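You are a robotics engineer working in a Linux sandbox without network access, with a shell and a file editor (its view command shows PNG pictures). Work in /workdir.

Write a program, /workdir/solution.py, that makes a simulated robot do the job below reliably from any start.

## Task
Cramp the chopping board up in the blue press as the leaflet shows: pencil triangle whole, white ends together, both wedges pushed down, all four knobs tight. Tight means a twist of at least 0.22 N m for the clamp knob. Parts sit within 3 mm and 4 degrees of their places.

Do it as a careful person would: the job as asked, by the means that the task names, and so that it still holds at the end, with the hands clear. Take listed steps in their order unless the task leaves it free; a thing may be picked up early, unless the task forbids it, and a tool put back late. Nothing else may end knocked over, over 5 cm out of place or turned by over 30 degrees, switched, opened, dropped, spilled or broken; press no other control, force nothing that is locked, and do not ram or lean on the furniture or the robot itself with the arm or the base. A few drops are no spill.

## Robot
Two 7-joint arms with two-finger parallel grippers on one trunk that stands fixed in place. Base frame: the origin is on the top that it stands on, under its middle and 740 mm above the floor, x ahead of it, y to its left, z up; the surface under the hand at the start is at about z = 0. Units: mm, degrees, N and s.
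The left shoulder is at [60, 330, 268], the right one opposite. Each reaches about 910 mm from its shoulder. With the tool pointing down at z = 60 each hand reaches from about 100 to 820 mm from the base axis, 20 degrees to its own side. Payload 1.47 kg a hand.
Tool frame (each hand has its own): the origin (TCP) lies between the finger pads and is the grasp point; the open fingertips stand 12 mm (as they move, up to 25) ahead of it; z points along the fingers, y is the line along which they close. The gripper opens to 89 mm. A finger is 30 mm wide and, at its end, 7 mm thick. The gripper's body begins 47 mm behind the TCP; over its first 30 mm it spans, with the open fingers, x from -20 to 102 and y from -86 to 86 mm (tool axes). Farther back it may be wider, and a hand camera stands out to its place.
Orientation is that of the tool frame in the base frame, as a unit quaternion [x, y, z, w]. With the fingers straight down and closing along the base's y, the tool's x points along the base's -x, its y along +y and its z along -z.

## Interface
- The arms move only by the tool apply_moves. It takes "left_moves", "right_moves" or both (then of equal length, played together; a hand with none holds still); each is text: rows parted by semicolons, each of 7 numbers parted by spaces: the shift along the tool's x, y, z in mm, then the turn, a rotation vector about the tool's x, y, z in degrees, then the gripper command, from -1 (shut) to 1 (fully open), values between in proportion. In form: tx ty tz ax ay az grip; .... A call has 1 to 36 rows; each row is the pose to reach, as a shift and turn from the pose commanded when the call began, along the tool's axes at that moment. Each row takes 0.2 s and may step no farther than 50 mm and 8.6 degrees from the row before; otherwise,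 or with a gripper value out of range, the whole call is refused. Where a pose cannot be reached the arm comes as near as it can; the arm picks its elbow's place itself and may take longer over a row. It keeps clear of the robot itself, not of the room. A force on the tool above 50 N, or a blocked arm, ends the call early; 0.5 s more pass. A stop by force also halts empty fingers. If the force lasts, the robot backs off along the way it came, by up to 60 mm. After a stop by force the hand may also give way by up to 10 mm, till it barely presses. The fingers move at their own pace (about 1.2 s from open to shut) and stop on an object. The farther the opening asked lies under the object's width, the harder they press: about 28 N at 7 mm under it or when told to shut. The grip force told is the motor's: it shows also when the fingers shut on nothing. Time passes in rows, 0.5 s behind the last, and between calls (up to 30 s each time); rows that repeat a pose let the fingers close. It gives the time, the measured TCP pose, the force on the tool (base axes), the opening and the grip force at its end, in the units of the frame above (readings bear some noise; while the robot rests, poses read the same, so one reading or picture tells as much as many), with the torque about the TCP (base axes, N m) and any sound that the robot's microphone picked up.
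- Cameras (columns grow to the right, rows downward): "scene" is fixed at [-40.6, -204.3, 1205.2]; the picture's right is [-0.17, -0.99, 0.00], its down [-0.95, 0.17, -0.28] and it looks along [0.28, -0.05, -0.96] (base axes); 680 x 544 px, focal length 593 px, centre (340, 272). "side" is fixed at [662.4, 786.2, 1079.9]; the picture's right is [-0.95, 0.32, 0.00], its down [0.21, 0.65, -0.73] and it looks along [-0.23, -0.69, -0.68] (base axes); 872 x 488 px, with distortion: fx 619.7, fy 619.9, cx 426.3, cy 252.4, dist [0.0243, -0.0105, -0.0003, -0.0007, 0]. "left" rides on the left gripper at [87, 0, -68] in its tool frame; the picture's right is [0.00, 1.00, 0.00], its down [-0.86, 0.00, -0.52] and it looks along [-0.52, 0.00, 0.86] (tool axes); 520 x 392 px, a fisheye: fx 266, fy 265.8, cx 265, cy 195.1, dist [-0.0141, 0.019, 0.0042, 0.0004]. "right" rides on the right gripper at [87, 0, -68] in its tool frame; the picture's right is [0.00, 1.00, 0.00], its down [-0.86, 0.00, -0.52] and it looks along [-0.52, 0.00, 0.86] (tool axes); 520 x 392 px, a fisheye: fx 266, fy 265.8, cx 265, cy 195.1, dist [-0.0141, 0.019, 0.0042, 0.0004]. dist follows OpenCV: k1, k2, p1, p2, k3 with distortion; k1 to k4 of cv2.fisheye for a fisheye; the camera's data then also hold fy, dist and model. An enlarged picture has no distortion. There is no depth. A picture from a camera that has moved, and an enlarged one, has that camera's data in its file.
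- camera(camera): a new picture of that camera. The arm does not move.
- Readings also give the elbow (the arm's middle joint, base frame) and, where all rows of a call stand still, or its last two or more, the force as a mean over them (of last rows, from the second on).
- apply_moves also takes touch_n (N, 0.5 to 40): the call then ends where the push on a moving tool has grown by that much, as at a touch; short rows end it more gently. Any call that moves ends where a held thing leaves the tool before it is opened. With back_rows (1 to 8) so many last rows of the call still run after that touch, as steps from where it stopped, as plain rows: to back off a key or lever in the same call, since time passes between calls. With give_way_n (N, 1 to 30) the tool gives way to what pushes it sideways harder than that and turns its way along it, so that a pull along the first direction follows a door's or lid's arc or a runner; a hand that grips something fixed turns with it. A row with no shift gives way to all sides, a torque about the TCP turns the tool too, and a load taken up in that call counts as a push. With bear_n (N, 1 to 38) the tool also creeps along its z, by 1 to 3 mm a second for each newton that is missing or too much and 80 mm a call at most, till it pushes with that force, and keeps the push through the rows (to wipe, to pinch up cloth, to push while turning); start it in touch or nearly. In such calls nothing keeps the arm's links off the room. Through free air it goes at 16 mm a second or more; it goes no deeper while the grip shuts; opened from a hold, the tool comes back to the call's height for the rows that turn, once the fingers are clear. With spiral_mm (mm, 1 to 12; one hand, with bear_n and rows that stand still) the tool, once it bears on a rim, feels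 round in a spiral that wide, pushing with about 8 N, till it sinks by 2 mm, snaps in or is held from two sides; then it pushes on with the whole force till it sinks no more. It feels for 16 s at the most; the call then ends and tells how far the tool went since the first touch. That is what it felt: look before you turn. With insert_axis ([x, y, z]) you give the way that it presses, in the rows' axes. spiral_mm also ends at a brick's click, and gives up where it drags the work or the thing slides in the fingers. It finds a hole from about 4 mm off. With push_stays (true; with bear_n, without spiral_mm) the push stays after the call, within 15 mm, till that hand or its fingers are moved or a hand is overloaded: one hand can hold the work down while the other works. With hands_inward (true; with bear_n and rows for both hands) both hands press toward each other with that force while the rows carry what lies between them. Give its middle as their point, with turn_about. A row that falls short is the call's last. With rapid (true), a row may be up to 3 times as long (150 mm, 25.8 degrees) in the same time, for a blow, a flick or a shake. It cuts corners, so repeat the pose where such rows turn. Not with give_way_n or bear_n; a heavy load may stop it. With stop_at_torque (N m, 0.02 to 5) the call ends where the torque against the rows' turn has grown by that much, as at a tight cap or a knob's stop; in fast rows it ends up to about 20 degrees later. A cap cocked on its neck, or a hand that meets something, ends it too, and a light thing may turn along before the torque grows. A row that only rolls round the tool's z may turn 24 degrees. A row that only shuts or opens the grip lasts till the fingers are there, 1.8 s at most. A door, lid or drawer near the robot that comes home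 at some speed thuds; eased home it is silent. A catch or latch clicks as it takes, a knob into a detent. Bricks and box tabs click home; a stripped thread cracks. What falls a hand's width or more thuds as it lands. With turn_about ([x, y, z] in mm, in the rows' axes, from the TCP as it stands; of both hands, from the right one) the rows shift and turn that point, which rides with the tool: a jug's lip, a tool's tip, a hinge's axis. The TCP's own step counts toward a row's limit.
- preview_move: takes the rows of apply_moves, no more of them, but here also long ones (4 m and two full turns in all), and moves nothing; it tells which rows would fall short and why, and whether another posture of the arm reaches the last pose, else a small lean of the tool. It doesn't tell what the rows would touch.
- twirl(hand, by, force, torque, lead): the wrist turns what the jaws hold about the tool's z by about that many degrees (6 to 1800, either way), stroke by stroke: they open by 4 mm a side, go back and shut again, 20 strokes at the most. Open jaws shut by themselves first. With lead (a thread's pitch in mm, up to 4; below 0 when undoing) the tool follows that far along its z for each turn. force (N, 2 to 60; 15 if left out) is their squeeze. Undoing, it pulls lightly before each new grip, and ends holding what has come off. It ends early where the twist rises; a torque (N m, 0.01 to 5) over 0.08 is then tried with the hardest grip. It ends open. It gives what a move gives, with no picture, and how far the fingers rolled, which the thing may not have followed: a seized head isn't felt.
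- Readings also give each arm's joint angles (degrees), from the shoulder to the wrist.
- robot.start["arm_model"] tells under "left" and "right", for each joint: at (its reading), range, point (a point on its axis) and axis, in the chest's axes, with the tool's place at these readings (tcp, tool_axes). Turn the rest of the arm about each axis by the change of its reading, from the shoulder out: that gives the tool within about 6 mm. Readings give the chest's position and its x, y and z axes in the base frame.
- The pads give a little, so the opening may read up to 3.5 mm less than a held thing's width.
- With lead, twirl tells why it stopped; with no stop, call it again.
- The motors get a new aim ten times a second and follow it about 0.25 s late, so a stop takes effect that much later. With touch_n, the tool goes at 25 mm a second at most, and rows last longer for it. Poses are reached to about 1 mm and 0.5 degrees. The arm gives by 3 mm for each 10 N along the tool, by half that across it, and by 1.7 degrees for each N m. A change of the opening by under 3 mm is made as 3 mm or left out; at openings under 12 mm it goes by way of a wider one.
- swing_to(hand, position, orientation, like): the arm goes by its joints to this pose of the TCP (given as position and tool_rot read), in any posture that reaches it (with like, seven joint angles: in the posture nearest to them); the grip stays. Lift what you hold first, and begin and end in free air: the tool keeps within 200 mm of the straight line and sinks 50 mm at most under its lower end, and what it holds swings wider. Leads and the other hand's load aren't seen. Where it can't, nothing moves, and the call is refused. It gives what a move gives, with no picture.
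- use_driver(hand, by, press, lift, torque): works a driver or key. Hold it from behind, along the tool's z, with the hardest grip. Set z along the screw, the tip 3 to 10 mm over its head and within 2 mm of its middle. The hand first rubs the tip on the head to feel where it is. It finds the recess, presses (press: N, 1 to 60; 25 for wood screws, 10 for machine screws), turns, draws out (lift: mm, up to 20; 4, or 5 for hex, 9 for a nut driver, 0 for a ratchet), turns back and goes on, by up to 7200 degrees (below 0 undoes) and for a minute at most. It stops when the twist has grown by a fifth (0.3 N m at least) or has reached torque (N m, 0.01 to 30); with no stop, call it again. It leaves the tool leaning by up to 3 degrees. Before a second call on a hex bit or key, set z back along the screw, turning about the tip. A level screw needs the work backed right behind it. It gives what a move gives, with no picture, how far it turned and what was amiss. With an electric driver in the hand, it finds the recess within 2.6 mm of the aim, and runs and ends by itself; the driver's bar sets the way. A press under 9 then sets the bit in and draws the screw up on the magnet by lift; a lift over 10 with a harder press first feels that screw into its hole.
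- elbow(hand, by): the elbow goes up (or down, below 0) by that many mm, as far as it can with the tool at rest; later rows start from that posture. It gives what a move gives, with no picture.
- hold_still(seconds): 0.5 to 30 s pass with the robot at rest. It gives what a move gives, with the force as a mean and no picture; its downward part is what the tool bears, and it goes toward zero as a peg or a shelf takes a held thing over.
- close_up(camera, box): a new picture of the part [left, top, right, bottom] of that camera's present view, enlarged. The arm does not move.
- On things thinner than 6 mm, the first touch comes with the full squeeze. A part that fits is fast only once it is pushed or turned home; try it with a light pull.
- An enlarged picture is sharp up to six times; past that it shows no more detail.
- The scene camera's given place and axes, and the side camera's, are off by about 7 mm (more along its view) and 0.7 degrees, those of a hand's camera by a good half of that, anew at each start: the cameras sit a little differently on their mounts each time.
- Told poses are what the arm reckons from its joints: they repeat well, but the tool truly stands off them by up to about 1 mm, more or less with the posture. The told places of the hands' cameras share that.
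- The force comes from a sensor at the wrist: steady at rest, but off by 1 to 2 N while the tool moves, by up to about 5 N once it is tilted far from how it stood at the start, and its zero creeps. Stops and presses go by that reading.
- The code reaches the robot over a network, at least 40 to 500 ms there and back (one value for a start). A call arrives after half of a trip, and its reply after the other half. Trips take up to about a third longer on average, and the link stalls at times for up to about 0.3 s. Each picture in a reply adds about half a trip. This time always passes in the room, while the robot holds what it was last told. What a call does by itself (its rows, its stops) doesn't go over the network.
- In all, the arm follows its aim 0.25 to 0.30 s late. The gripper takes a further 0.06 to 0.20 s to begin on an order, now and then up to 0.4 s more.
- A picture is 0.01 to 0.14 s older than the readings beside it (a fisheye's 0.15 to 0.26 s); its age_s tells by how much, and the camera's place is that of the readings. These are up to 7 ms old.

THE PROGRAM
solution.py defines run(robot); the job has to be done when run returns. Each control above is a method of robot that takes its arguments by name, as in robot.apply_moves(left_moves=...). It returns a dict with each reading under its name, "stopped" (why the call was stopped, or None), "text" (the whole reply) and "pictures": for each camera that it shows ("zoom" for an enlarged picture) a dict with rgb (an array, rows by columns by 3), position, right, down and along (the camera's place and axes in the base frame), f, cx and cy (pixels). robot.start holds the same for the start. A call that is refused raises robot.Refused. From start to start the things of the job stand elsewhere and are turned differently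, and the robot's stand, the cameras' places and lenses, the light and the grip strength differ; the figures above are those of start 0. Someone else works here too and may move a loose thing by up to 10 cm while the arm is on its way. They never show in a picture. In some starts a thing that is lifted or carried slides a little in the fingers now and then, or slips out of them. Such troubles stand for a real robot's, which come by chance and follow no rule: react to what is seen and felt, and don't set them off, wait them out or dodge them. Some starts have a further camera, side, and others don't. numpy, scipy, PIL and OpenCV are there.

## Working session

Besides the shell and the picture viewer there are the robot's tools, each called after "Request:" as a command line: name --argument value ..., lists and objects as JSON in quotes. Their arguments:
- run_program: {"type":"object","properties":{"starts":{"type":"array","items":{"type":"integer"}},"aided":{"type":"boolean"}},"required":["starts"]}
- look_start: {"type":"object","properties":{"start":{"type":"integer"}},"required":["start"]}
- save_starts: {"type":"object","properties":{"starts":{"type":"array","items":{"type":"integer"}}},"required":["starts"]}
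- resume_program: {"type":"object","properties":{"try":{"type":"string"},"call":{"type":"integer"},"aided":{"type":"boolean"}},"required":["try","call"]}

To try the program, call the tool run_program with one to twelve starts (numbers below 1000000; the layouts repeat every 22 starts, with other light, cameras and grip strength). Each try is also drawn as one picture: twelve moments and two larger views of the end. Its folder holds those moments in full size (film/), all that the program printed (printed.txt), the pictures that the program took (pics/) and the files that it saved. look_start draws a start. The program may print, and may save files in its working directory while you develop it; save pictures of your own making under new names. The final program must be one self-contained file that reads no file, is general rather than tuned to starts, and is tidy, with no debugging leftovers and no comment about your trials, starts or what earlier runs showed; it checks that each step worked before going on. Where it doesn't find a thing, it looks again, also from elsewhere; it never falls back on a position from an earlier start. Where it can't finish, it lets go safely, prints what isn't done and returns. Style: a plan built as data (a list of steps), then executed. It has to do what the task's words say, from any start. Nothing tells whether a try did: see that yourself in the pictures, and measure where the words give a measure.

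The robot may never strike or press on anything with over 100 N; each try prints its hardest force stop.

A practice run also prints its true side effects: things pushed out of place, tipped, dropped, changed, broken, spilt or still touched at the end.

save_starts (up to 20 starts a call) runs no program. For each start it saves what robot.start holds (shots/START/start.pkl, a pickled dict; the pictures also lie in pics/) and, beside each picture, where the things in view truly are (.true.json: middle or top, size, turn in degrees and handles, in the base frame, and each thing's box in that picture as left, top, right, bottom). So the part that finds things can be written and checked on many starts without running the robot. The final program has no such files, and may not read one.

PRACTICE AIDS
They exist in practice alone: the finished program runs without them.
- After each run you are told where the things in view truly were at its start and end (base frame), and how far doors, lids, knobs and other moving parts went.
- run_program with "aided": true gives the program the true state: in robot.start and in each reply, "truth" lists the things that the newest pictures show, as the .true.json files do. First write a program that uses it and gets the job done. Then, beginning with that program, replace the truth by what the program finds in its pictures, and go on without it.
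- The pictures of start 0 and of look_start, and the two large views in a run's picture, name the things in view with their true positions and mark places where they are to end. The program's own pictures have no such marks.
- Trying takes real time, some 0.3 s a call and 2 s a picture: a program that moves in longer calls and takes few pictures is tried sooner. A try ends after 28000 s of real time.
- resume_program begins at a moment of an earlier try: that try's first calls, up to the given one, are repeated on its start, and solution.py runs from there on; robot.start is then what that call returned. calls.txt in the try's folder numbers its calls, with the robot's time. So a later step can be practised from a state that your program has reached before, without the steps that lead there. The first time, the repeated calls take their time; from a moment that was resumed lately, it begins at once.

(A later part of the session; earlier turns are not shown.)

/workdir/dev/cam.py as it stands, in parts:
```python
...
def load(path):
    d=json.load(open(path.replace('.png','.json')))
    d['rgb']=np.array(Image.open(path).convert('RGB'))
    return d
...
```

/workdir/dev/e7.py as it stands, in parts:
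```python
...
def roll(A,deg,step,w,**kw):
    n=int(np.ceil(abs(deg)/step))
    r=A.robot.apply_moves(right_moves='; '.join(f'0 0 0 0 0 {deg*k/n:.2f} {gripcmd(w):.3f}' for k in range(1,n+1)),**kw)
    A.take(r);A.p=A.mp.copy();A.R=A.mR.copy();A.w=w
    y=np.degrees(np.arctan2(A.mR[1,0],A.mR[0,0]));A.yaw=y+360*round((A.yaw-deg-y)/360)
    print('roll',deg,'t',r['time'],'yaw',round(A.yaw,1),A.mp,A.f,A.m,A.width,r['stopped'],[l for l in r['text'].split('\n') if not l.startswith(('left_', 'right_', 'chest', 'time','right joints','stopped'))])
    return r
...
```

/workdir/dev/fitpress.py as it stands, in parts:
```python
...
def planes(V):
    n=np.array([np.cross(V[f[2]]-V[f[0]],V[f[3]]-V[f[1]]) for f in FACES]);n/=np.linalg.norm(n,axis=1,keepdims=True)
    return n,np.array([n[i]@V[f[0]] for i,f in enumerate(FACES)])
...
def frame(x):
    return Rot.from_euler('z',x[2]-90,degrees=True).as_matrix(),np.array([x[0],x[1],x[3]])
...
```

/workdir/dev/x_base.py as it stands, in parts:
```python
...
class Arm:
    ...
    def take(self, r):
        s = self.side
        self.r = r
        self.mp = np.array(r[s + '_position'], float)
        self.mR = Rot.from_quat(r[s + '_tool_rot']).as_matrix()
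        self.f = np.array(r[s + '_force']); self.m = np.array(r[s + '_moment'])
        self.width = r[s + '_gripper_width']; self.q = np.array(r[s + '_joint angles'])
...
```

View /workdir/v/m.png

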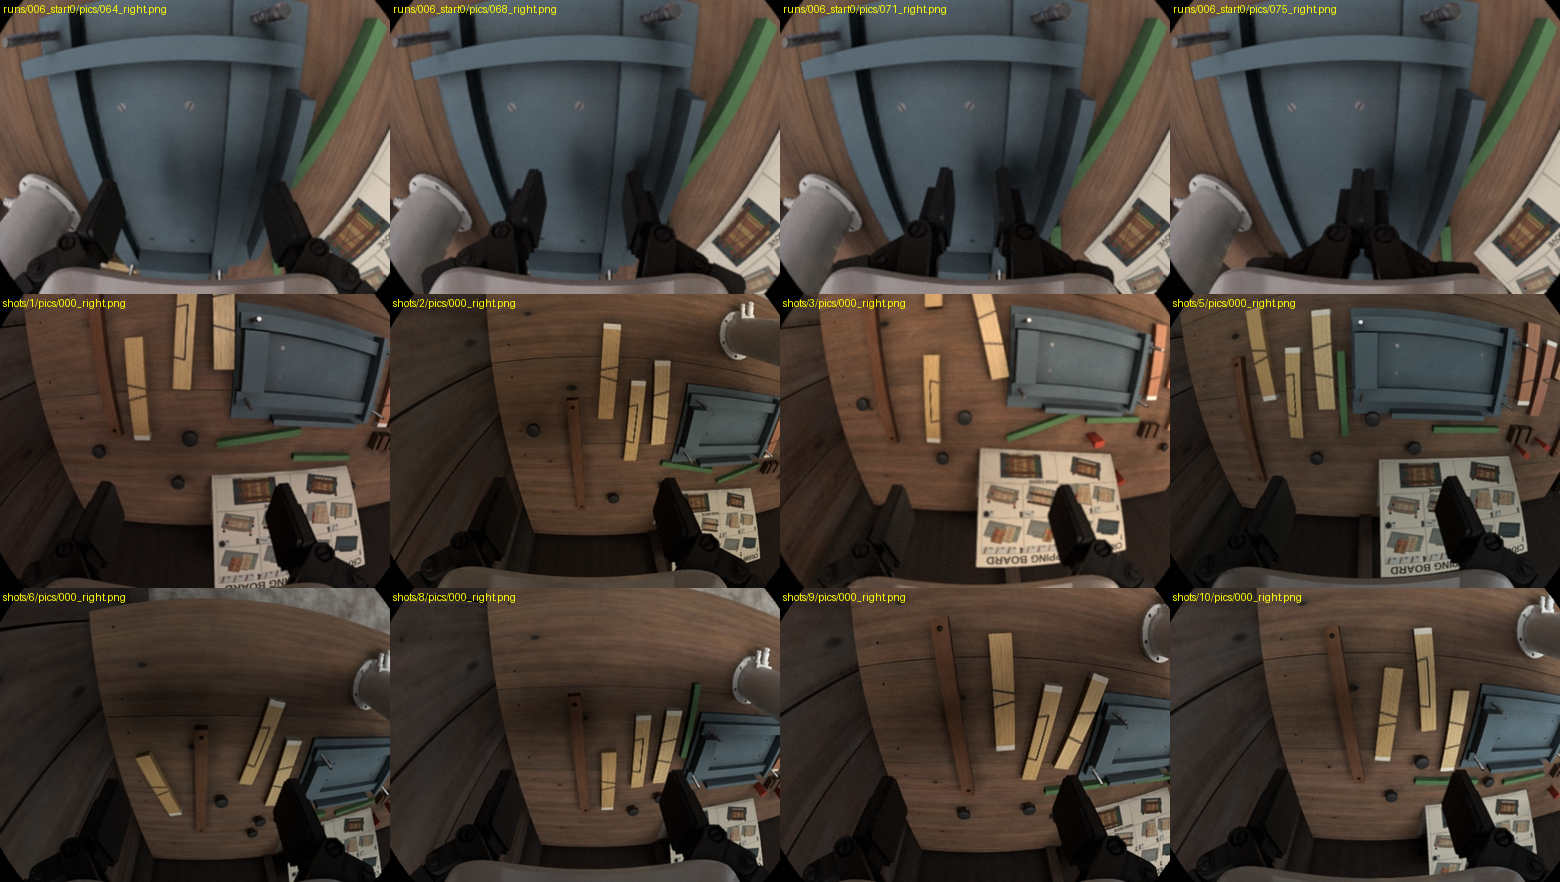

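```bash
cd /workdir && mkdir -p src && cat > src/a_geo.py <<'EOF'
"""Cramps the chopping board up in the blue press, as the leaflet shows.

Both hand cameras survey the bench and are calibrated on the press. PLAN, at the
end of the file, lists the leaflet's steps; each step fetches its part, looks at
how it lies in the fingers, puts it in place by touch and checks the result.
Units are mm, degrees and N. Poses are 4 x 4 matrices. The press's frame has x
toward its back fence and y toward its side fence, with the origin on the bench.
"""
import itertools
from collections import namedtuple

import cv2
import numpy as np
from numpy.linalg import inv, norm
from scipy.optimize import linear_sum_assignment
from scipy.spatial.transform import Rotation


class Trouble(Exception):
    """Something did not work, so that the step has to be tried again."""


# ---------------------------------------------------------------- geometry

def pose(shift=(0, 0, 0), turn=(0, 0, 0)):
    matrix = np.eye(4)
    matrix[:3, :3] = cv2.Rodrigues(np.radians(np.array(turn, float)))[0]
    matrix[:3, 3] = shift
    return matrix


def flat(x=0.0, y=0.0, z=0.0, yaw=0.0):
    return pose((x, y, z), (0, 0, yaw))


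def turned(x=0.0, y=0.0, z=0.0):
    return pose(turn=(x, y, z))


def moved(matrix, points):
    return np.asarray(points, float) @ matrix[:3, :3].T + matrix[:3, 3]


def turn_of(matrix):
    return Rotation.from_matrix(matrix[:3, :3]).as_rotvec(degrees=True)


def yaw_of(matrix):
    return np.degrees(np.arctan2(matrix[1, 0], matrix[0, 0]))


def tilt_of(matrix):
    return np.degrees(np.arccos(np.clip(matrix[2, 2], -1, 1)))


def unit(vectors):
    return vectors / (norm(vectors, axis=-1, keepdims=True) + 1e-12)


def wrapped(angle):
    return (angle + 180) % 360 - 180


def ramp(value, low, high):
    return np.clip((value - low) / (high - low), 0, 1)


def block(x, y, z, top_x=None, top_y=None):
    """The two end faces of a box, or of a tapered one."""
    def face(xs, ys, height):
        (x0, x1), (y0, y1) = sorted(xs), sorted(ys)
        return [(x0, y0, height), (x1, y0, height), (x1, y1, height), (x0, y1, height)]
    return np.array([face(x, y, z[0]), face(top_x or x, top_y or y, z[1])], float)


def centred(length, width, height):
    return block((-length / 2, length / 2), (-width / 2, width / 2), (-height / 2, height / 2))


def post(x, y, radius, z, sides=8):
    """The two end faces of an upright cylinder."""
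    angles = np.arange(sides) * 2 * np.pi / sides
    return np.array([[(x + radius * np.cos(a), y + radius * np.sin(a), h) for a in angles] for h in z])


class Shape:
    """A body made of convex prisms, with its planes, edges and points on its skin."""

    def __init__(self, prisms, spacing=7.0):
        self.prisms = prisms
        self.corners = np.concatenate([prism.reshape(-1, 3) for prism in prisms])
        self.size = np.ptp(self.corners, axis=0)
        self.radius = norm(self.corners, axis=1).max()
        self.planes, edges, skin = [], [], []
        for low, top in prisms:
            n = len(low)
            faces = [np.array([low[i], low[(i + 1) % n], top[(i + 1) % n], top[i]]) for i in range(n)] + [low, top]
            middle = (low.mean(0) + top.mean(0)) / 2
            normals = unit(np.array([np.cross(f[2] - f[0], f[3] - f[1]) for f in faces]))
            normals *= np.sign([normal @ (f.mean(0) - middle) for normal, f in zip(normals, faces)])[:, None]
            self.planes.append((normals, np.array([normal @ f[0] for normal, f in zip(normals, faces)])))
            for i in range(n):
                edges += [(low[i], low[(i + 1) % n], normals[i], normals[n]),
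                          (top[i], top[(i + 1) % n], normals[i], normals[n + 1]),
                          (low[i], top[i], normals[i], normals[i - 1])]
            for face, normal in zip(faces, normals):
                quads = [face] if len(face) == 4 else [
                    (face[i], face[(i + 1) % n], face.mean(0), face.mean(0)) for i in range(n)]
                for a, b, c, d in quads:
                    s, t = (np.linspace(0, 1, int(norm(side) / spacing) + 2) for side in (b - a, d - a))
                    s, t = (grid.reshape(-1, 1) for grid in np.meshgrid(s, t))
                    points = (1 - t) * (a + s * (b - a)) + t * (d + s * (c - d))
                    skin.append(np.hstack([points, np.tile(normal, (len(points), 1))]))
        self.edges = np.array(edges)
        self.skin, self.skin_normals = np.hsplit(np.concatenate(skin), 2)
        self.points = np.unique(self.skin.round(2), axis=0)

    def distance(self, points):
        """How far points stay from the body at least; below zero inside."""
        return np.min([(points @ normals.T - offsets).max(-1) for normals, offsets in self.planes], axis=0)

    def hides(self, points, eye):
        hidden = np.zeros(len(points), bool)
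        for normals, offsets in self.planes:
            rate = (eye - points) @ normals.T
            share = (offsets - 0.3 - points @ normals.T) / np.where(np.abs(rate) < 1e-9, 1e-9, rate)
            enters = np.where(rate <= -1e-9, share, 0).max(1).clip(0)
            hidden |= enters < np.where(rate > -1e-9, share, 1).min(1).clip(None, 1)
        return hidden


class Thing:
    """A shape somewhere on the bench."""

    def __init__(self, name, kind, shape, at=None):
        self.name, self.kind, self.shape, self.at = name, kind, shape, at
        self.placed = False

    def distance(self, points):
        return self.shape.distance(moved(inv(self.at), points))


# ---------------------------------------------------------------- the things of the job

RAIL_TOP, BOARD_TOP, BAR_TOP, STUD_TOP = 30.0, 50.0, 72.0, 82.0
SIDE_FENCE, BACK_FENCE, STUD_X, STUD_Y = 142.0, 111.0, 75.0, 172.0
STAVE_WIDTHS = (34, 44, 38, 46, 36, 42)
STRIP_WIDTH = 16
STAVE_PLACES = SIDE_FENCE - STRIP_WIDTH - np.cumsum(STAVE_WIDTHS) + np.array(STAVE_WIDTHS) / 2
PENCIL_TRIANGLE = np.array([(-52, 111), (52, 111), (0, -101)], float)

PRESS = Shape([block((-109.5, 124.5), (-194.5, 194.5), (0, 12)),
               block((60, 90), (-190, 190), (12, RAIL_TOP)),
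               block((-90, -60), (-190, 190), (12, RAIL_TOP)),
               block((-105, 105), (SIDE_FENCE, 158), (12, 46)),
               block((BACK_FENCE, 124.5), (-110, 120), (12, 44)),
               block((-56, 56), (-185, -136.5), (12, 48), top_y=(-185, -142.5))]
              + [post(x, y, 3.8, (RAIL_TOP, STUD_TOP)) for x in (-STUD_X, STUD_X) for y in (-STUD_Y, STUD_Y)], 15)
LEAFLET = Shape([block((0, 200), (-210, 210), (0, 262), top_x=(138, 146))], 40)
RACK = Shape([block((-28, 28), (-45, 45), (0, 32))], 15)
STRIP = Shape([centred(200, STRIP_WIDTH, 18)])
BAR = Shape([centred(380, 28, 22)])
WEDGE = Shape([block((-4, 4), (-15, 15), (-30, 30), top_x=(-9, 9))], 5)
KNOB = Shape([post(0, 0, 11.5, (-15, 2), 12), post(0, 0, 17.2, (2, 13), 16)], 6)
STAVES = [Shape([centred(220, width, 20)]) for width in STAVE_WIDTHS]

ARM_BASES = {"left": np.array([60.0, 330.0]), "right": np.array([60.0, -330.0])}
COLUMNS = [Thing("column", "robot", Shape([post(0, 0, radius, (0, height), 12)], 200), flat(x, y))
           for (x, y), radius, height in [(ARM_BASES["left"], 68, 340), (ARM_BASES["right"], 68, 340),
                                          ((0, 0), 70, 340)]]


def fingertip(opening):
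    """How far the fingertips stand ahead of the tool's origin."""
    return float(np.interp(opening, (0, 10, 18, 28, 35, 45, 55, 70, 89),
                           (24.5, 25.1, 25.4, 25.2, 24.7, 23.7, 22, 18.8, 12.5)))


Gripper = namedtuple("Gripper", "fingers points")
GRIPPERS = {}
GRIPPER_BODY = Shape([block((-38, 38), (-53, 53), (-47, -130)), block((20, 106), (-40, 40), (-50, -92)),
                      block((-60, -30), (-35, 35), (-85, -130)), post(0, 0, 55, (-130, -270))], 22)


def gripper(opening):
    """The hand's shape at this opening, in the tool's frame."""
    opening = round(opening)
    if opening not in GRIPPERS:
        tip, prisms = fingertip(opening), []
        for side in (-1, 1):
            def span(inner, outer):
                return side * (opening / 2 + inner), side * (opening / 2 + outer)
            prisms += [block((-15, 15), span(0, 7), (tip, tip - 5.5)),
                       block((-15, 15), span(0, 12.5), (tip - 5.5, tip - 36)),
                       block((-17, 17), span(0, 14), (tip - 36, tip - 64), top_y=span(-8, 42))]
        fingers = Shape(prisms, 8)
        GRIPPERS[opening] = Gripper(fingers, np.vstack([fingers.points, GRIPPER_BODY.points]))
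    return GRIPPERS[opening]


def clearance(points, things, enough=30.0):
    """The least distance between the points and the things, up to what is enough."""
    low, high, least = points.min(0), points.max(0), enough
    for thing in things:
        corners = moved(thing.at, thing.shape.corners)
        near, far = corners.min(0) - least - 0.1, corners.max(0) + least + 0.1
        if least > 0 and ((high < near) | (low > far)).any():
            continue
        close = points[((points > np.minimum(near, corners.min(0))) & (points < np.maximum(far, corners.max(0)))).all(1)]
        if len(close):
            least = min(least, thing.distance(close).min())
    return least


EOF
cat > src/b_see.py <<'EOF'
# ---------------------------------------------------------------- seeing

class Eye:
    """What is known of one hand's camera: how it sits on its mount, and how it shows the bench's colour."""

    def __init__(self):
        self.mount = np.eye(4)
        self.tint = None

    def learn_tint(self, views):
        grid = np.stack(np.meshgrid(np.arange(120, 700, 8), np.arange(-850, 350, 8), 0), -1).reshape(-1, 3)
        tints = np.concatenate([view.sample(view.tint, grid[view.shows(grid)]) for view in views])
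        self.tint = np.median(tints, axis=0)
        for reach in (0.1, 0.06, 0.04):
            self.tint = tints[norm(tints - self.tint, axis=1) < reach].mean(0)


class View:
    """One picture of a hand's fisheye camera."""

    def __init__(self, picture, eye, tool, opening):
        self.eye, self.tool = eye, tool
        self.rgb = picture["rgb"].astype(np.float32)
        self.focal = np.array([picture["f"], picture.get("fy", picture["f"])])
        self.centre = np.array([picture["cx"], picture["cy"]]) - 0.5
        self.bend = np.r_[np.array(picture["dist"], float)[3::-1], 1.0]
        u, _, v = np.linalg.svd(np.array([picture["right"], picture["down"], picture["along"]], float).T)
        self.told = pose(picture["position"])
        self.told[:3, :3] = u @ v
        self.smooth = cv2.GaussianBlur(self.rgb, (0, 0), 0.6)
        logs = np.log(cv2.GaussianBlur(self.rgb, (0, 0), 1.0) + 4)
        self.light, self.tint = logs.mean(2), logs[..., :2] - logs[..., 1:]
        self.free = self.free_of_hand(opening)
        self.colours = {}

    @property
    def at(self):
        return self.told @ self.eye.mount

    def lens(self, points):
        """The pixels of points that are given in the camera's frame."""
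        off = norm(points[..., :2], axis=-1) + 1e-9
        angle = np.arctan2(off, points[..., 2]).clip(0, 1.5)
        return points[..., :2] * (angle * np.polyval(self.bend, angle ** 2) / off)[..., None] * self.focal + self.centre

    def pixels(self, points):
        return self.lens(moved(inv(self.at), points))

    def free_of_hand(self, opening):
        rows, columns = self.light.shape
        y, x = np.mgrid[:rows, :columns]
        free = (np.hypot(x - self.centre[0], y - self.centre[1]) < 1.08 * self.focal[0]) & (y < 0.885 * rows)
        free &= (x > 2) & (x < columns - 3) & (y > 2)
        hand = np.zeros((rows, columns), np.uint8)
        for prism in gripper(opening).fingers.prisms:
            hull = cv2.convexHull(np.int32(self.pixels(moved(self.tool, prism.reshape(-1, 3)))))
            cv2.fillConvexPoly(hand, hull, 1)
        hand[int(0.83 * rows):, :columns // 2 - 40] = hand[int(0.83 * rows):, columns // 2 + 40:] = 1
        wide = cv2.dilate(hand, np.ones((35, 35), np.uint8)) > 0
        dark = cv2.dilate(np.uint8(wide & (self.light < np.median(self.light[hand > 0]) + 0.3)), np.ones((5, 5), np.uint8))
        return np.float32(free & (hand == 0) & (dark == 0))

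    @staticmethod
    def read(image, pixels):
        """The image's values at any array of pixels."""
        spots = np.float32(pixels).reshape(-1, 2)
        padded = np.vstack([spots, np.zeros((1000 - len(spots) % 1000, 2), np.float32)]).reshape(-1, 1000, 2)
        values = cv2.remap(image, padded, None, cv2.INTER_LINEAR)
        return values.reshape(-1, *image.shape[2:])[:len(spots)].reshape(pixels.shape[:-1] + image.shape[2:])

    def sample(self, image, points):
        return self.read(image, self.pixels(points))

    def shows(self, points):
        return self.sample(self.free, points) > 0.99

    def colour(self, kind):
        """For each pixel, from 0 to 1, how much it looks like that kind of thing."""
        if not self.colours:
            red, yellow = np.moveaxis(self.tint - self.eye.tint.astype(np.float32), 2, 0)
            bench = np.float32((np.hypot(red, yellow) < 0.07) & (self.free > 0))
            weight = bench
            for _ in range(3):
                total, count = (cv2.resize(cv2.GaussianBlur(cv2.resize(image, None, fx=0.125, fy=0.125,
                                                                       interpolation=cv2.INTER_AREA), (0, 0), 5),
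                                           self.light.shape[::-1]) for image in (self.light * weight, weight))
                usual = np.percentile(self.light[bench > 0] if bench.any() else self.light, 40)
                light = self.light - (total + 0.01 * usual) / (count + 0.01)
                weight = np.float32(bench * (np.abs(light + 0.1) < 0.25))
            grey = ramp(np.hypot(red + 0.25, yellow + 0.18), 0.14, 0.07)
            brass = ramp(yellow - np.abs(red), 0.25, 0.4)
            self.colours = {
                "press": ramp(-red, 0.22, 0.33) * ramp(-yellow, 0.08, 0.2) * (1 - 0.7 * grey),
                "leaflet": ramp(np.hypot(red + 0.23, yellow + 0.1), 0.2, 0.13) * ramp(light, 0.15, 0.35),
                "rack": ramp(light, -0.15, -0.45),
                "strip": ramp(-red, 0.22, 0.4) * ramp(yellow, -0.12, 0.0),
                "wedge": ramp(red, 0.25, 0.42),
                "bar": ramp(red + 0.6 * yellow, 0.06, 0.14) * ramp(red, 0.36, 0.26) * ramp(red, 0, 0.06)
                       * ramp(light, 0.35, 0.2),
                "knob": np.maximum(grey * ramp(light, 0.3, 0.1), brass),
                "brass": brass,
                "stave": ramp(light, 0.15, 0.33) * ramp(np.abs(red + 0.05), 0.33, 0.26),
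            }
        return np.float32(self.colours[kind])


def outline(shape, view, at, blockers):
    """Short pieces of the shape's edges that the view shows.

    Returns their middles and directions in the shape's frame, their weights, which side should be
    the brighter one, and the share of the outline that lies in the picture.
    """
    to_camera = inv(view.at) @ at
    eye = inv(to_camera)[:3, 3]
    first, last, normal_a, normal_b = shape.edges.transpose(1, 0, 2)
    sight = unit(eye - (first + last) / 2)
    facing_a, facing_b = (normal_a * sight).sum(1), (normal_b * sight).sum(1)
    crease = (facing_a > 0) & (facing_b > 0) & ((normal_a * normal_b).sum(1) < 0.6)
    used = np.flatnonzero(crease | ((facing_a > 0) != (facing_b > 0)))
    lengths = norm(view.lens(moved(to_camera, first[used])) - view.lens(moved(to_camera, last[used])), axis=1)
    counts = np.clip(np.round(lengths / 7), 1, 60).astype(int)
    edge = np.repeat(used, counts)
    share = np.concatenate([(np.arange(count) + 0.5) / count for count in counts])[:, None]
    middles, directions = first[edge] + share * (last - first)[edge], unit(last - first)[edge]
    up_a, up_b = normal_a[edge] @ at[2, :3], normal_b[edge] @ at[2, :3]
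    underside = np.minimum(up_a, up_b) < -0.7
    weights = np.where(underside, 0.25, 1.0) * np.repeat(np.minimum(lengths / counts / 7, 1), counts)
    brighter = np.where((up_a > up_b)[:, None], -normal_b[edge], -normal_a[edge])
    brighter *= (crease[edge] & (np.abs(up_a - up_b) > 0.6))[:, None]
    open_to_eye = ~shape.hides(middles, eye)
    points = moved(at, middles)
    shown = open_to_eye & view.shows(points)
    for blocker in blockers:
        to_blocker = inv(blocker.at)
        shown &= ~blocker.shape.hides(moved(to_blocker, points), moved(to_blocker, view.at[:3, 3]))
    seen = weights[shown].sum() / max(weights[open_to_eye].sum(), 1e-6)
    return middles[shown], directions[shown], weights[shown], brighter[shown], seen


def find_edges(view, to_camera, pieces, span):
    """Looks across each piece for the picture's edge; returns its pixel, the way across and its contrast."""
    middles, directions, _, brighter, _ = pieces
    pixels = view.lens(moved(to_camera, middles))
    along = unit(view.lens(moved(to_camera, middles + 0.3 * directions)) - pixels)
    across = along[:, ::-1] * (1, -1)
    side = np.sign(((view.lens(moved(to_camera, middles + 0.3 * brighter)) - pixels) * across).sum(1))
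    steps = np.arange(-2 * span - 1.5, 2 * span + 1.51, 0.5)
    line = pixels[:, None] + steps[:, None] * across[:, None]
    profile = np.mean([view.read(view.smooth, line + k * along[:, None]) for k in (-2, -0.7, 0.7, 2)], axis=0)
    change, steps = profile[:, 3:] - profile[:, :-3], steps[:-3] + 0.75
    contrast = norm(change, axis=2) / (norm(profile, axis=2).mean(1, keepdims=True) + 20)
    contrast *= np.where(side[:, None] * change.sum(2) < 0, 0.3, 1)
    peaks = (contrast[:, 1:-1] >= contrast[:, :-2]) & (contrast[:, 1:-1] >= contrast[:, 2:])
    best = 1 + np.argmax(peaks * contrast[:, 1:-1] * np.exp(-0.5 * (steps[1:-1] / span) ** 2), axis=1)
    before, peak, after = (contrast[np.arange(len(best)), best + k] for k in (-1, 0, 1))
    fine = np.clip(0.25 * (after - before) / (np.abs(2 * peak - before - after) + 1e-9), -0.25, 0.25)
    return pixels + (steps[best] + fine)[:, None] * across, across, peak * peaks.any(1)


Fit = namedtuple("Fit", "values support seen")


def align(shape, views, placing, spreads, spans, blockers=()):
    """Fits a shape's edges to the views.

    placing(values, view) gives the shape's pose for that view; spreads tell how far each value may be off.
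    """
    values, spreads = np.zeros(len(spreads)), np.array(spreads, float)
    support = seen = 0.0
    for span in spans:
        marks = []
        for view in views:
            at = placing(values, view)
            pieces = outline(shape, view, at, blockers)
            seen = max(seen, pieces[4])
            if len(pieces[0]) > 2:
                marks.append((view, inv(view.at), pieces[0], pieces[2], *find_edges(view, inv(view.at) @ at, pieces, span)))
        if not marks:
            return Fit(values, 0.0, 0.0)

        def misses(trial):
            return np.concatenate([((view.lens(moved(to_camera @ placing(trial, view), middles)) - found) * across).sum(1)
                                   for view, to_camera, middles, _, found, across, _ in marks])
        weights, contrast = (np.concatenate([mark[k] for mark in marks]) for k in (3, 6))
        miss = misses(values)
        slopes = np.array([(misses(values + 0.01 * step) - miss) / 0.01 for step in np.eye(len(values))]).T
        change = np.zeros(len(values))
        for scale in (span, 0.6 * span, 0.4 * span, 0.3 * span, 0.3 * span):
            trust = weights * contrast ** 2 / (contrast ** 2 + 0.04 ** 2) / (1 + ((miss + slopes @ change) / scale) ** 2)
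            change = -np.linalg.solve(slopes.T @ (slopes * trust[:, None]) + np.diag(spreads ** -2),
                                      slopes.T @ (trust * miss) + values / spreads ** 2)
        values = values + change
        support = np.average(ramp(np.abs(miss + slopes @ change), 1.6, 0.6) * ramp(contrast, 0.015, 0.05), weights=weights)
    return Fit(values, support, seen)


def likeness(kind, shape, at, views, blockers=()):
    """From -1 to 1: how much more the shape's place looks like that kind than its surroundings do."""
    scores, weights = [], []
    points, normals = moved(at, shape.skin), shape.skin_normals @ at[:3, :3].T
    inner = moved(at, shape.skin * (1 - 5 / shape.size))
    for view in views:
        eye = view.at[:3, 3]
        facing = (unit(eye - points) * normals).sum(1).clip(0) * (normals[:, 2] > (0.5 if kind in ("stave", "bar") else -1))
        weight = facing * view.shows(inner)
        for blocker in blockers:
            weight = weight * ~blocker.shape.hides(moved(inv(blocker.at), points), moved(inv(blocker.at), eye))
        if weight.sum() > 0.25 * facing.sum():
            body = np.zeros(view.light.shape, np.uint8)
            for prism in (shape.prisms if len(shape.prisms) > 1 else
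                          [shape.skin[np.abs(shape.skin[:, 0] - x) < 30] for x in np.arange(-180, 181, 45)]):
                if prism.size:
                    cv2.fillConvexPoly(body, cv2.convexHull(np.int32(view.pixels(moved(at, prism.reshape(-1, 3))) + 0.5)), 1)
            ring = cv2.dilate(body, np.ones((11, 11), np.uint8)) > cv2.dilate(body, np.ones((3, 3), np.uint8))
            colour = view.colour(kind)
            around = np.average(colour[ring], weights=view.free[ring] + 1e-6) if ring.any() else 0
            scores.append(np.average(view.sample(colour, inner), weights=weight) - around)
            weights.append(weight.sum() / norm(eye - at[:3, 3]) ** 2)
    return np.average(scores, weights=weights) if scores else None


CELL = 2.5


def plan_view(kind, views, area, height, blockers=()):
    """The kind's colour as seen from straight above, on a level at that height, and how well each cell is seen."""
    x, y = np.meshgrid(np.arange(*area[0], CELL), np.arange(*area[1], CELL), indexing="ij")
    points = np.stack([x, y, np.full(x.shape, height)], -1)
    total, count = np.zeros(x.shape, np.float32), np.zeros(x.shape, np.float32)
    for view in views:
        eye, pixels = view.at[:3, 3], view.pixels(points)
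        weight = view.read(view.free, pixels) * ((eye[2] - height) / norm(points - eye, axis=-1)) ** 8
        for blocker in blockers:
            weight *= ~blocker.shape.hides(moved(inv(blocker.at), points.reshape(-1, 3)),
                                           moved(inv(blocker.at), eye)).reshape(x.shape)
        total += weight * view.read(view.colour(kind), pixels)
        count += weight
    return total / (count + 0.003)


def spot(image, area, patches, yaws, most, apart):
    """The best places of a pattern in a plan view, as (score, x, y, yaw).

    The pattern is a list of patches (x range, y range, weight); a patch counts with its mean.
    """
    reach = int(max(np.hypot(np.abs(xs).max(), np.abs(ys).max()) for xs, ys, _ in patches) / CELL) + 2
    i, j = np.mgrid[-reach:reach + 1, -reach:reach + 1] * CELL
    scores = []
    for yaw in np.radians(yaws):
        x, y = i * np.cos(yaw) + j * np.sin(yaw), j * np.cos(yaw) - i * np.sin(yaw)
        pattern = np.zeros(x.shape, np.float32)
        for xs, ys, weight in patches:
            inside = np.prod([ramp(v - low, -2, 2) * ramp(high - v, -2, 2) for v, (low, high) in ((x, xs), (y, ys))], axis=0)
            pattern += weight * inside / inside.sum()
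        scores.append(cv2.filter2D(image, -1, pattern, borderType=cv2.BORDER_CONSTANT))
    best, yaw_index = np.max(scores, axis=0), np.argmax(scores, axis=0)
    i, j = np.indices(best.shape) * CELL
    found = []
    for _ in range(most):
        peak = np.unravel_index(best.argmax(), best.shape)
        yaw = yaws[yaw_index[peak]]
        found.append((best[peak], area[0][0] + i[peak], area[1][0] + j[peak], yaw))
        c, s, di, dj = np.cos(np.radians(yaw)), np.sin(np.radians(yaw)), i - i[peak], j - j[peak]
        best = np.where((np.abs(di * c + dj * s) < apart[0]) & (np.abs(dj * c - di * s) < apart[1]), -9, best)
    return found


def rectangle(length, width):
    """The pattern of a rectangle that stands out from what is around it."""
    a, b = length / 2, width / 2
    ends = min(0.25, 0.1 + 0.15 * width / length)
    return [((-a, a), (-b, b), 1.0),
            ((-a, a), (b + 2, b + 10), ends - 0.5), ((-a, a), (-b - 10, -b - 2), ends - 0.5),
            ((a + 2, a + 10), (-b, b), -ends), ((-a - 10, -a - 2), (-b, b), -ends)]


def settle(shape, at, views, spans=(5, 3, 2, 1.5), blockers=(), free=False):
    """Refines a pose by its edges: on its level, or freely. Returns the pose and the fit."""
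    def placing(values, _):
        shift, turn = (values[:3], values[3:]) if free else ((*values[:2], 0), (0, 0, values[2]))
        return pose(at[:3, 3] + shift, turn) @ pose(-at[:3, 3]) @ at
    turn = 300 / max(shape.radius, 20)
    fit = align(shape, views, placing, (10, 10, 10, turn, turn, turn) if free else (10, 10, turn), spans, blockers)
    return placing(fit.values, None), fit


def pencil_match(at, views):
    """How well the marks on a stave's top agree with each stave of the board, as it lies and turned end for end."""
    x, y = np.meshgrid(np.arange(-80, 80.1, 1.5), np.arange(-12, 12.1, 1.5), indexing="ij")
    points = moved(at, np.stack([x, y, np.full(x.shape, 10.0)], -1))
    ends = [moved(at, [(side * along, across, 10) for along in (102, 104, 106) for across in (-8, 0, 8)]) for side in (-1, 1)]
    total, count, whiteness = np.zeros(x.shape), np.full(x.shape, 1e-20), np.zeros((2, 2))
    for view in views:
        weight = norm(view.at[:3, 3] - at[:3, 3]) ** -6
        light, shown = np.float32(np.log(view.sample(view.smooth, points).mean(-1) + 4)), view.shows(points)
        paper = cv2.blur(cv2.dilate(light * shown, np.ones((9, 9), np.uint8)), (5, 5))
        total += weight * shown * (paper - light).clip(0, 1)
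        count += weight * shown
        for k, end in enumerate(ends):
            if view.shows(end).all():
                whiteness[k] += weight * np.array([-view.sample(view.tint, end).sum(-1).mean() + view.eye.tint.sum(), 1])
    shown = count > 1e-19
    dark = (total / count)[shown]
    white = ramp(whiteness[:, 0] / (whiteness[:, 1] + 1e-25), 0.1, 0.3) - 0.5 * (whiteness[:, 1] > 0)
    scores = np.zeros((len(STAVES), 2))
    for (k, place), (way, sign) in itertools.product(enumerate(STAVE_PLACES), enumerate((1, -1))):
        spots, nearest = np.stack([sign * x, sign * y + place], -1)[shown], np.inf
        for a, b in zip(PENCIL_TRIANGLE, np.roll(PENCIL_TRIANGLE, 1, axis=0)):
            share = ((spots - a) @ (b - a) / ((b - a) @ (b - a))).clip(0, 1)
            nearest = np.minimum(nearest, norm(spots - a - share[:, None] * (b - a), axis=1))
        line = np.exp(-0.5 * (nearest / 2.5) ** 2)
        if len(dark) > 50:
            scores[k, way] = unit(dark - dark.mean()) @ unit(line - line.mean()) + 0.2 * sign * (white[0] - white[1])
    return scores


def calibrate(eye, views, press, blockers=()):
    """Finds how the camera sits on its mount from views of the press; returns the press's pose and the fit."""
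    def mount_of(values):
        return pose(values[3:6], values[6:])

    def press_of(values):
        return flat(press[0, 3] + values[0], press[1, 3] + values[1], 0, yaw_of(press) + values[2])

    def placing(values, view):
        return view.at @ inv(view.told @ mount_of(values)) @ press_of(values)
    fit = align(PRESS, views, placing, (10, 10, 2, 3, 3, 3, 0.5, 0.5, 0.5), (7, 5, 4, 3, 2, 1.5, 1.5), blockers)
    eye.mount = mount_of(fit.values)
    return press_of(fit.values), fit


EOF
cat > dev/off.py <<'EOF'
import glob,json,sys,time,numpy as np,cv2
from PIL import Image
exec(open('/workdir/src/a_geo.py').read()+open('/workdir/src/b_see.py').read())
np.set_printoptions(precision=2,suppress=True,linewidth=170)
NOM=pose((86.5,0,-68));NOM[:3,:3]=np.array([[0,1,0],[-.856,0,-.517],[-.517,0,.856]]).T
def loadv(f,eye,opening=89):
    d=json.load(open(f.replace('.png','.json')));d['rgb']=np.array(Image.open(f).convert('RGB'))
    T=pose(d['position']);T[:3,:3]=np.array([d['right'],d['down'],d['along']]).T
    return View(d,eye,T@inv(NOM),opening)
def load007(s):
    fs=[f for f in sorted(glob.glob(f'/workdir/runs/007_start{s}/pics/*t.png')) if '000_' not in f]
    E={'left':Eye(),'right':Eye()}
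    V=[loadv(f,E['left' if 'left' in f else 'right']) for f in fs]
    E['right'].learn_tint(V[:3]);E['left'].learn_tint(V[6:8])
    return E,V
def draw(view,items,z=2,gam=.7):
    im=cv2.resize(np.uint8(255*(view.rgb/255)**gam),None,fx=z,fy=z,interpolation=cv2.INTER_CUBIC)
    for shape,at in items:
        m,d,w,_,_=outline(shape,view,at,())
        for p,t,ww in zip(m,d,w):
            a=(view.pixels(moved(at,[p]))[0]+.5)*z-.5
            cv2.circle(im,tuple(np.int32(a*8)),7,(255,255,0) if ww>.3 else (0,255,255),-1,cv2.LINE_AA,3)
    return im
def grid(ims,cols,out='/workdir/v/m.png'):
    ims=list(ims)+[0*ims[0]]*(-len(ims)%cols)
    Image.fromarray(np.vstack([np.hstack(ims[i:i+cols]) for i in range(0,len(ims),cols)])).save(out)
EOF
cat > dev/t1.py <<'EOF'
exec(open('/workdir/dev/off.py').read())
A=((0,800),(-1000,500));ims=[]
for s in (0,12):
    E,V=load007(s);S=V[:3]+V[6:8]
    def m(k,h): return plan_view(k,S,A,h)[::-1,::-1]
    t=time.time()
    ims.append(np.uint8(255*np.stack([m('wedge',40)+m('stave',20),m('strip',18)+m('stave',20),m('press',25)],-1).clip(0,1)))
    ims.append(np.uint8(255*np.stack([m('bar',22),m('knob',25),m('leaflet',0)],-1).clip(0,1)))
    ims.append(np.uint8(255*np.stack([m('rack',20)]*3,-1)));print(time.time()-t)
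    ims.append(cv2.resize(np.uint8(V[1].rgb*(.5+.5*V[1].free[...,None])+60*(1-V[1].free[...,None])*[0,0,1]),(600,320)))
grid(ims,2)
EOF
python3 dev/t1.py
```

```text
1.2123565673828125
1.017186164855957
```

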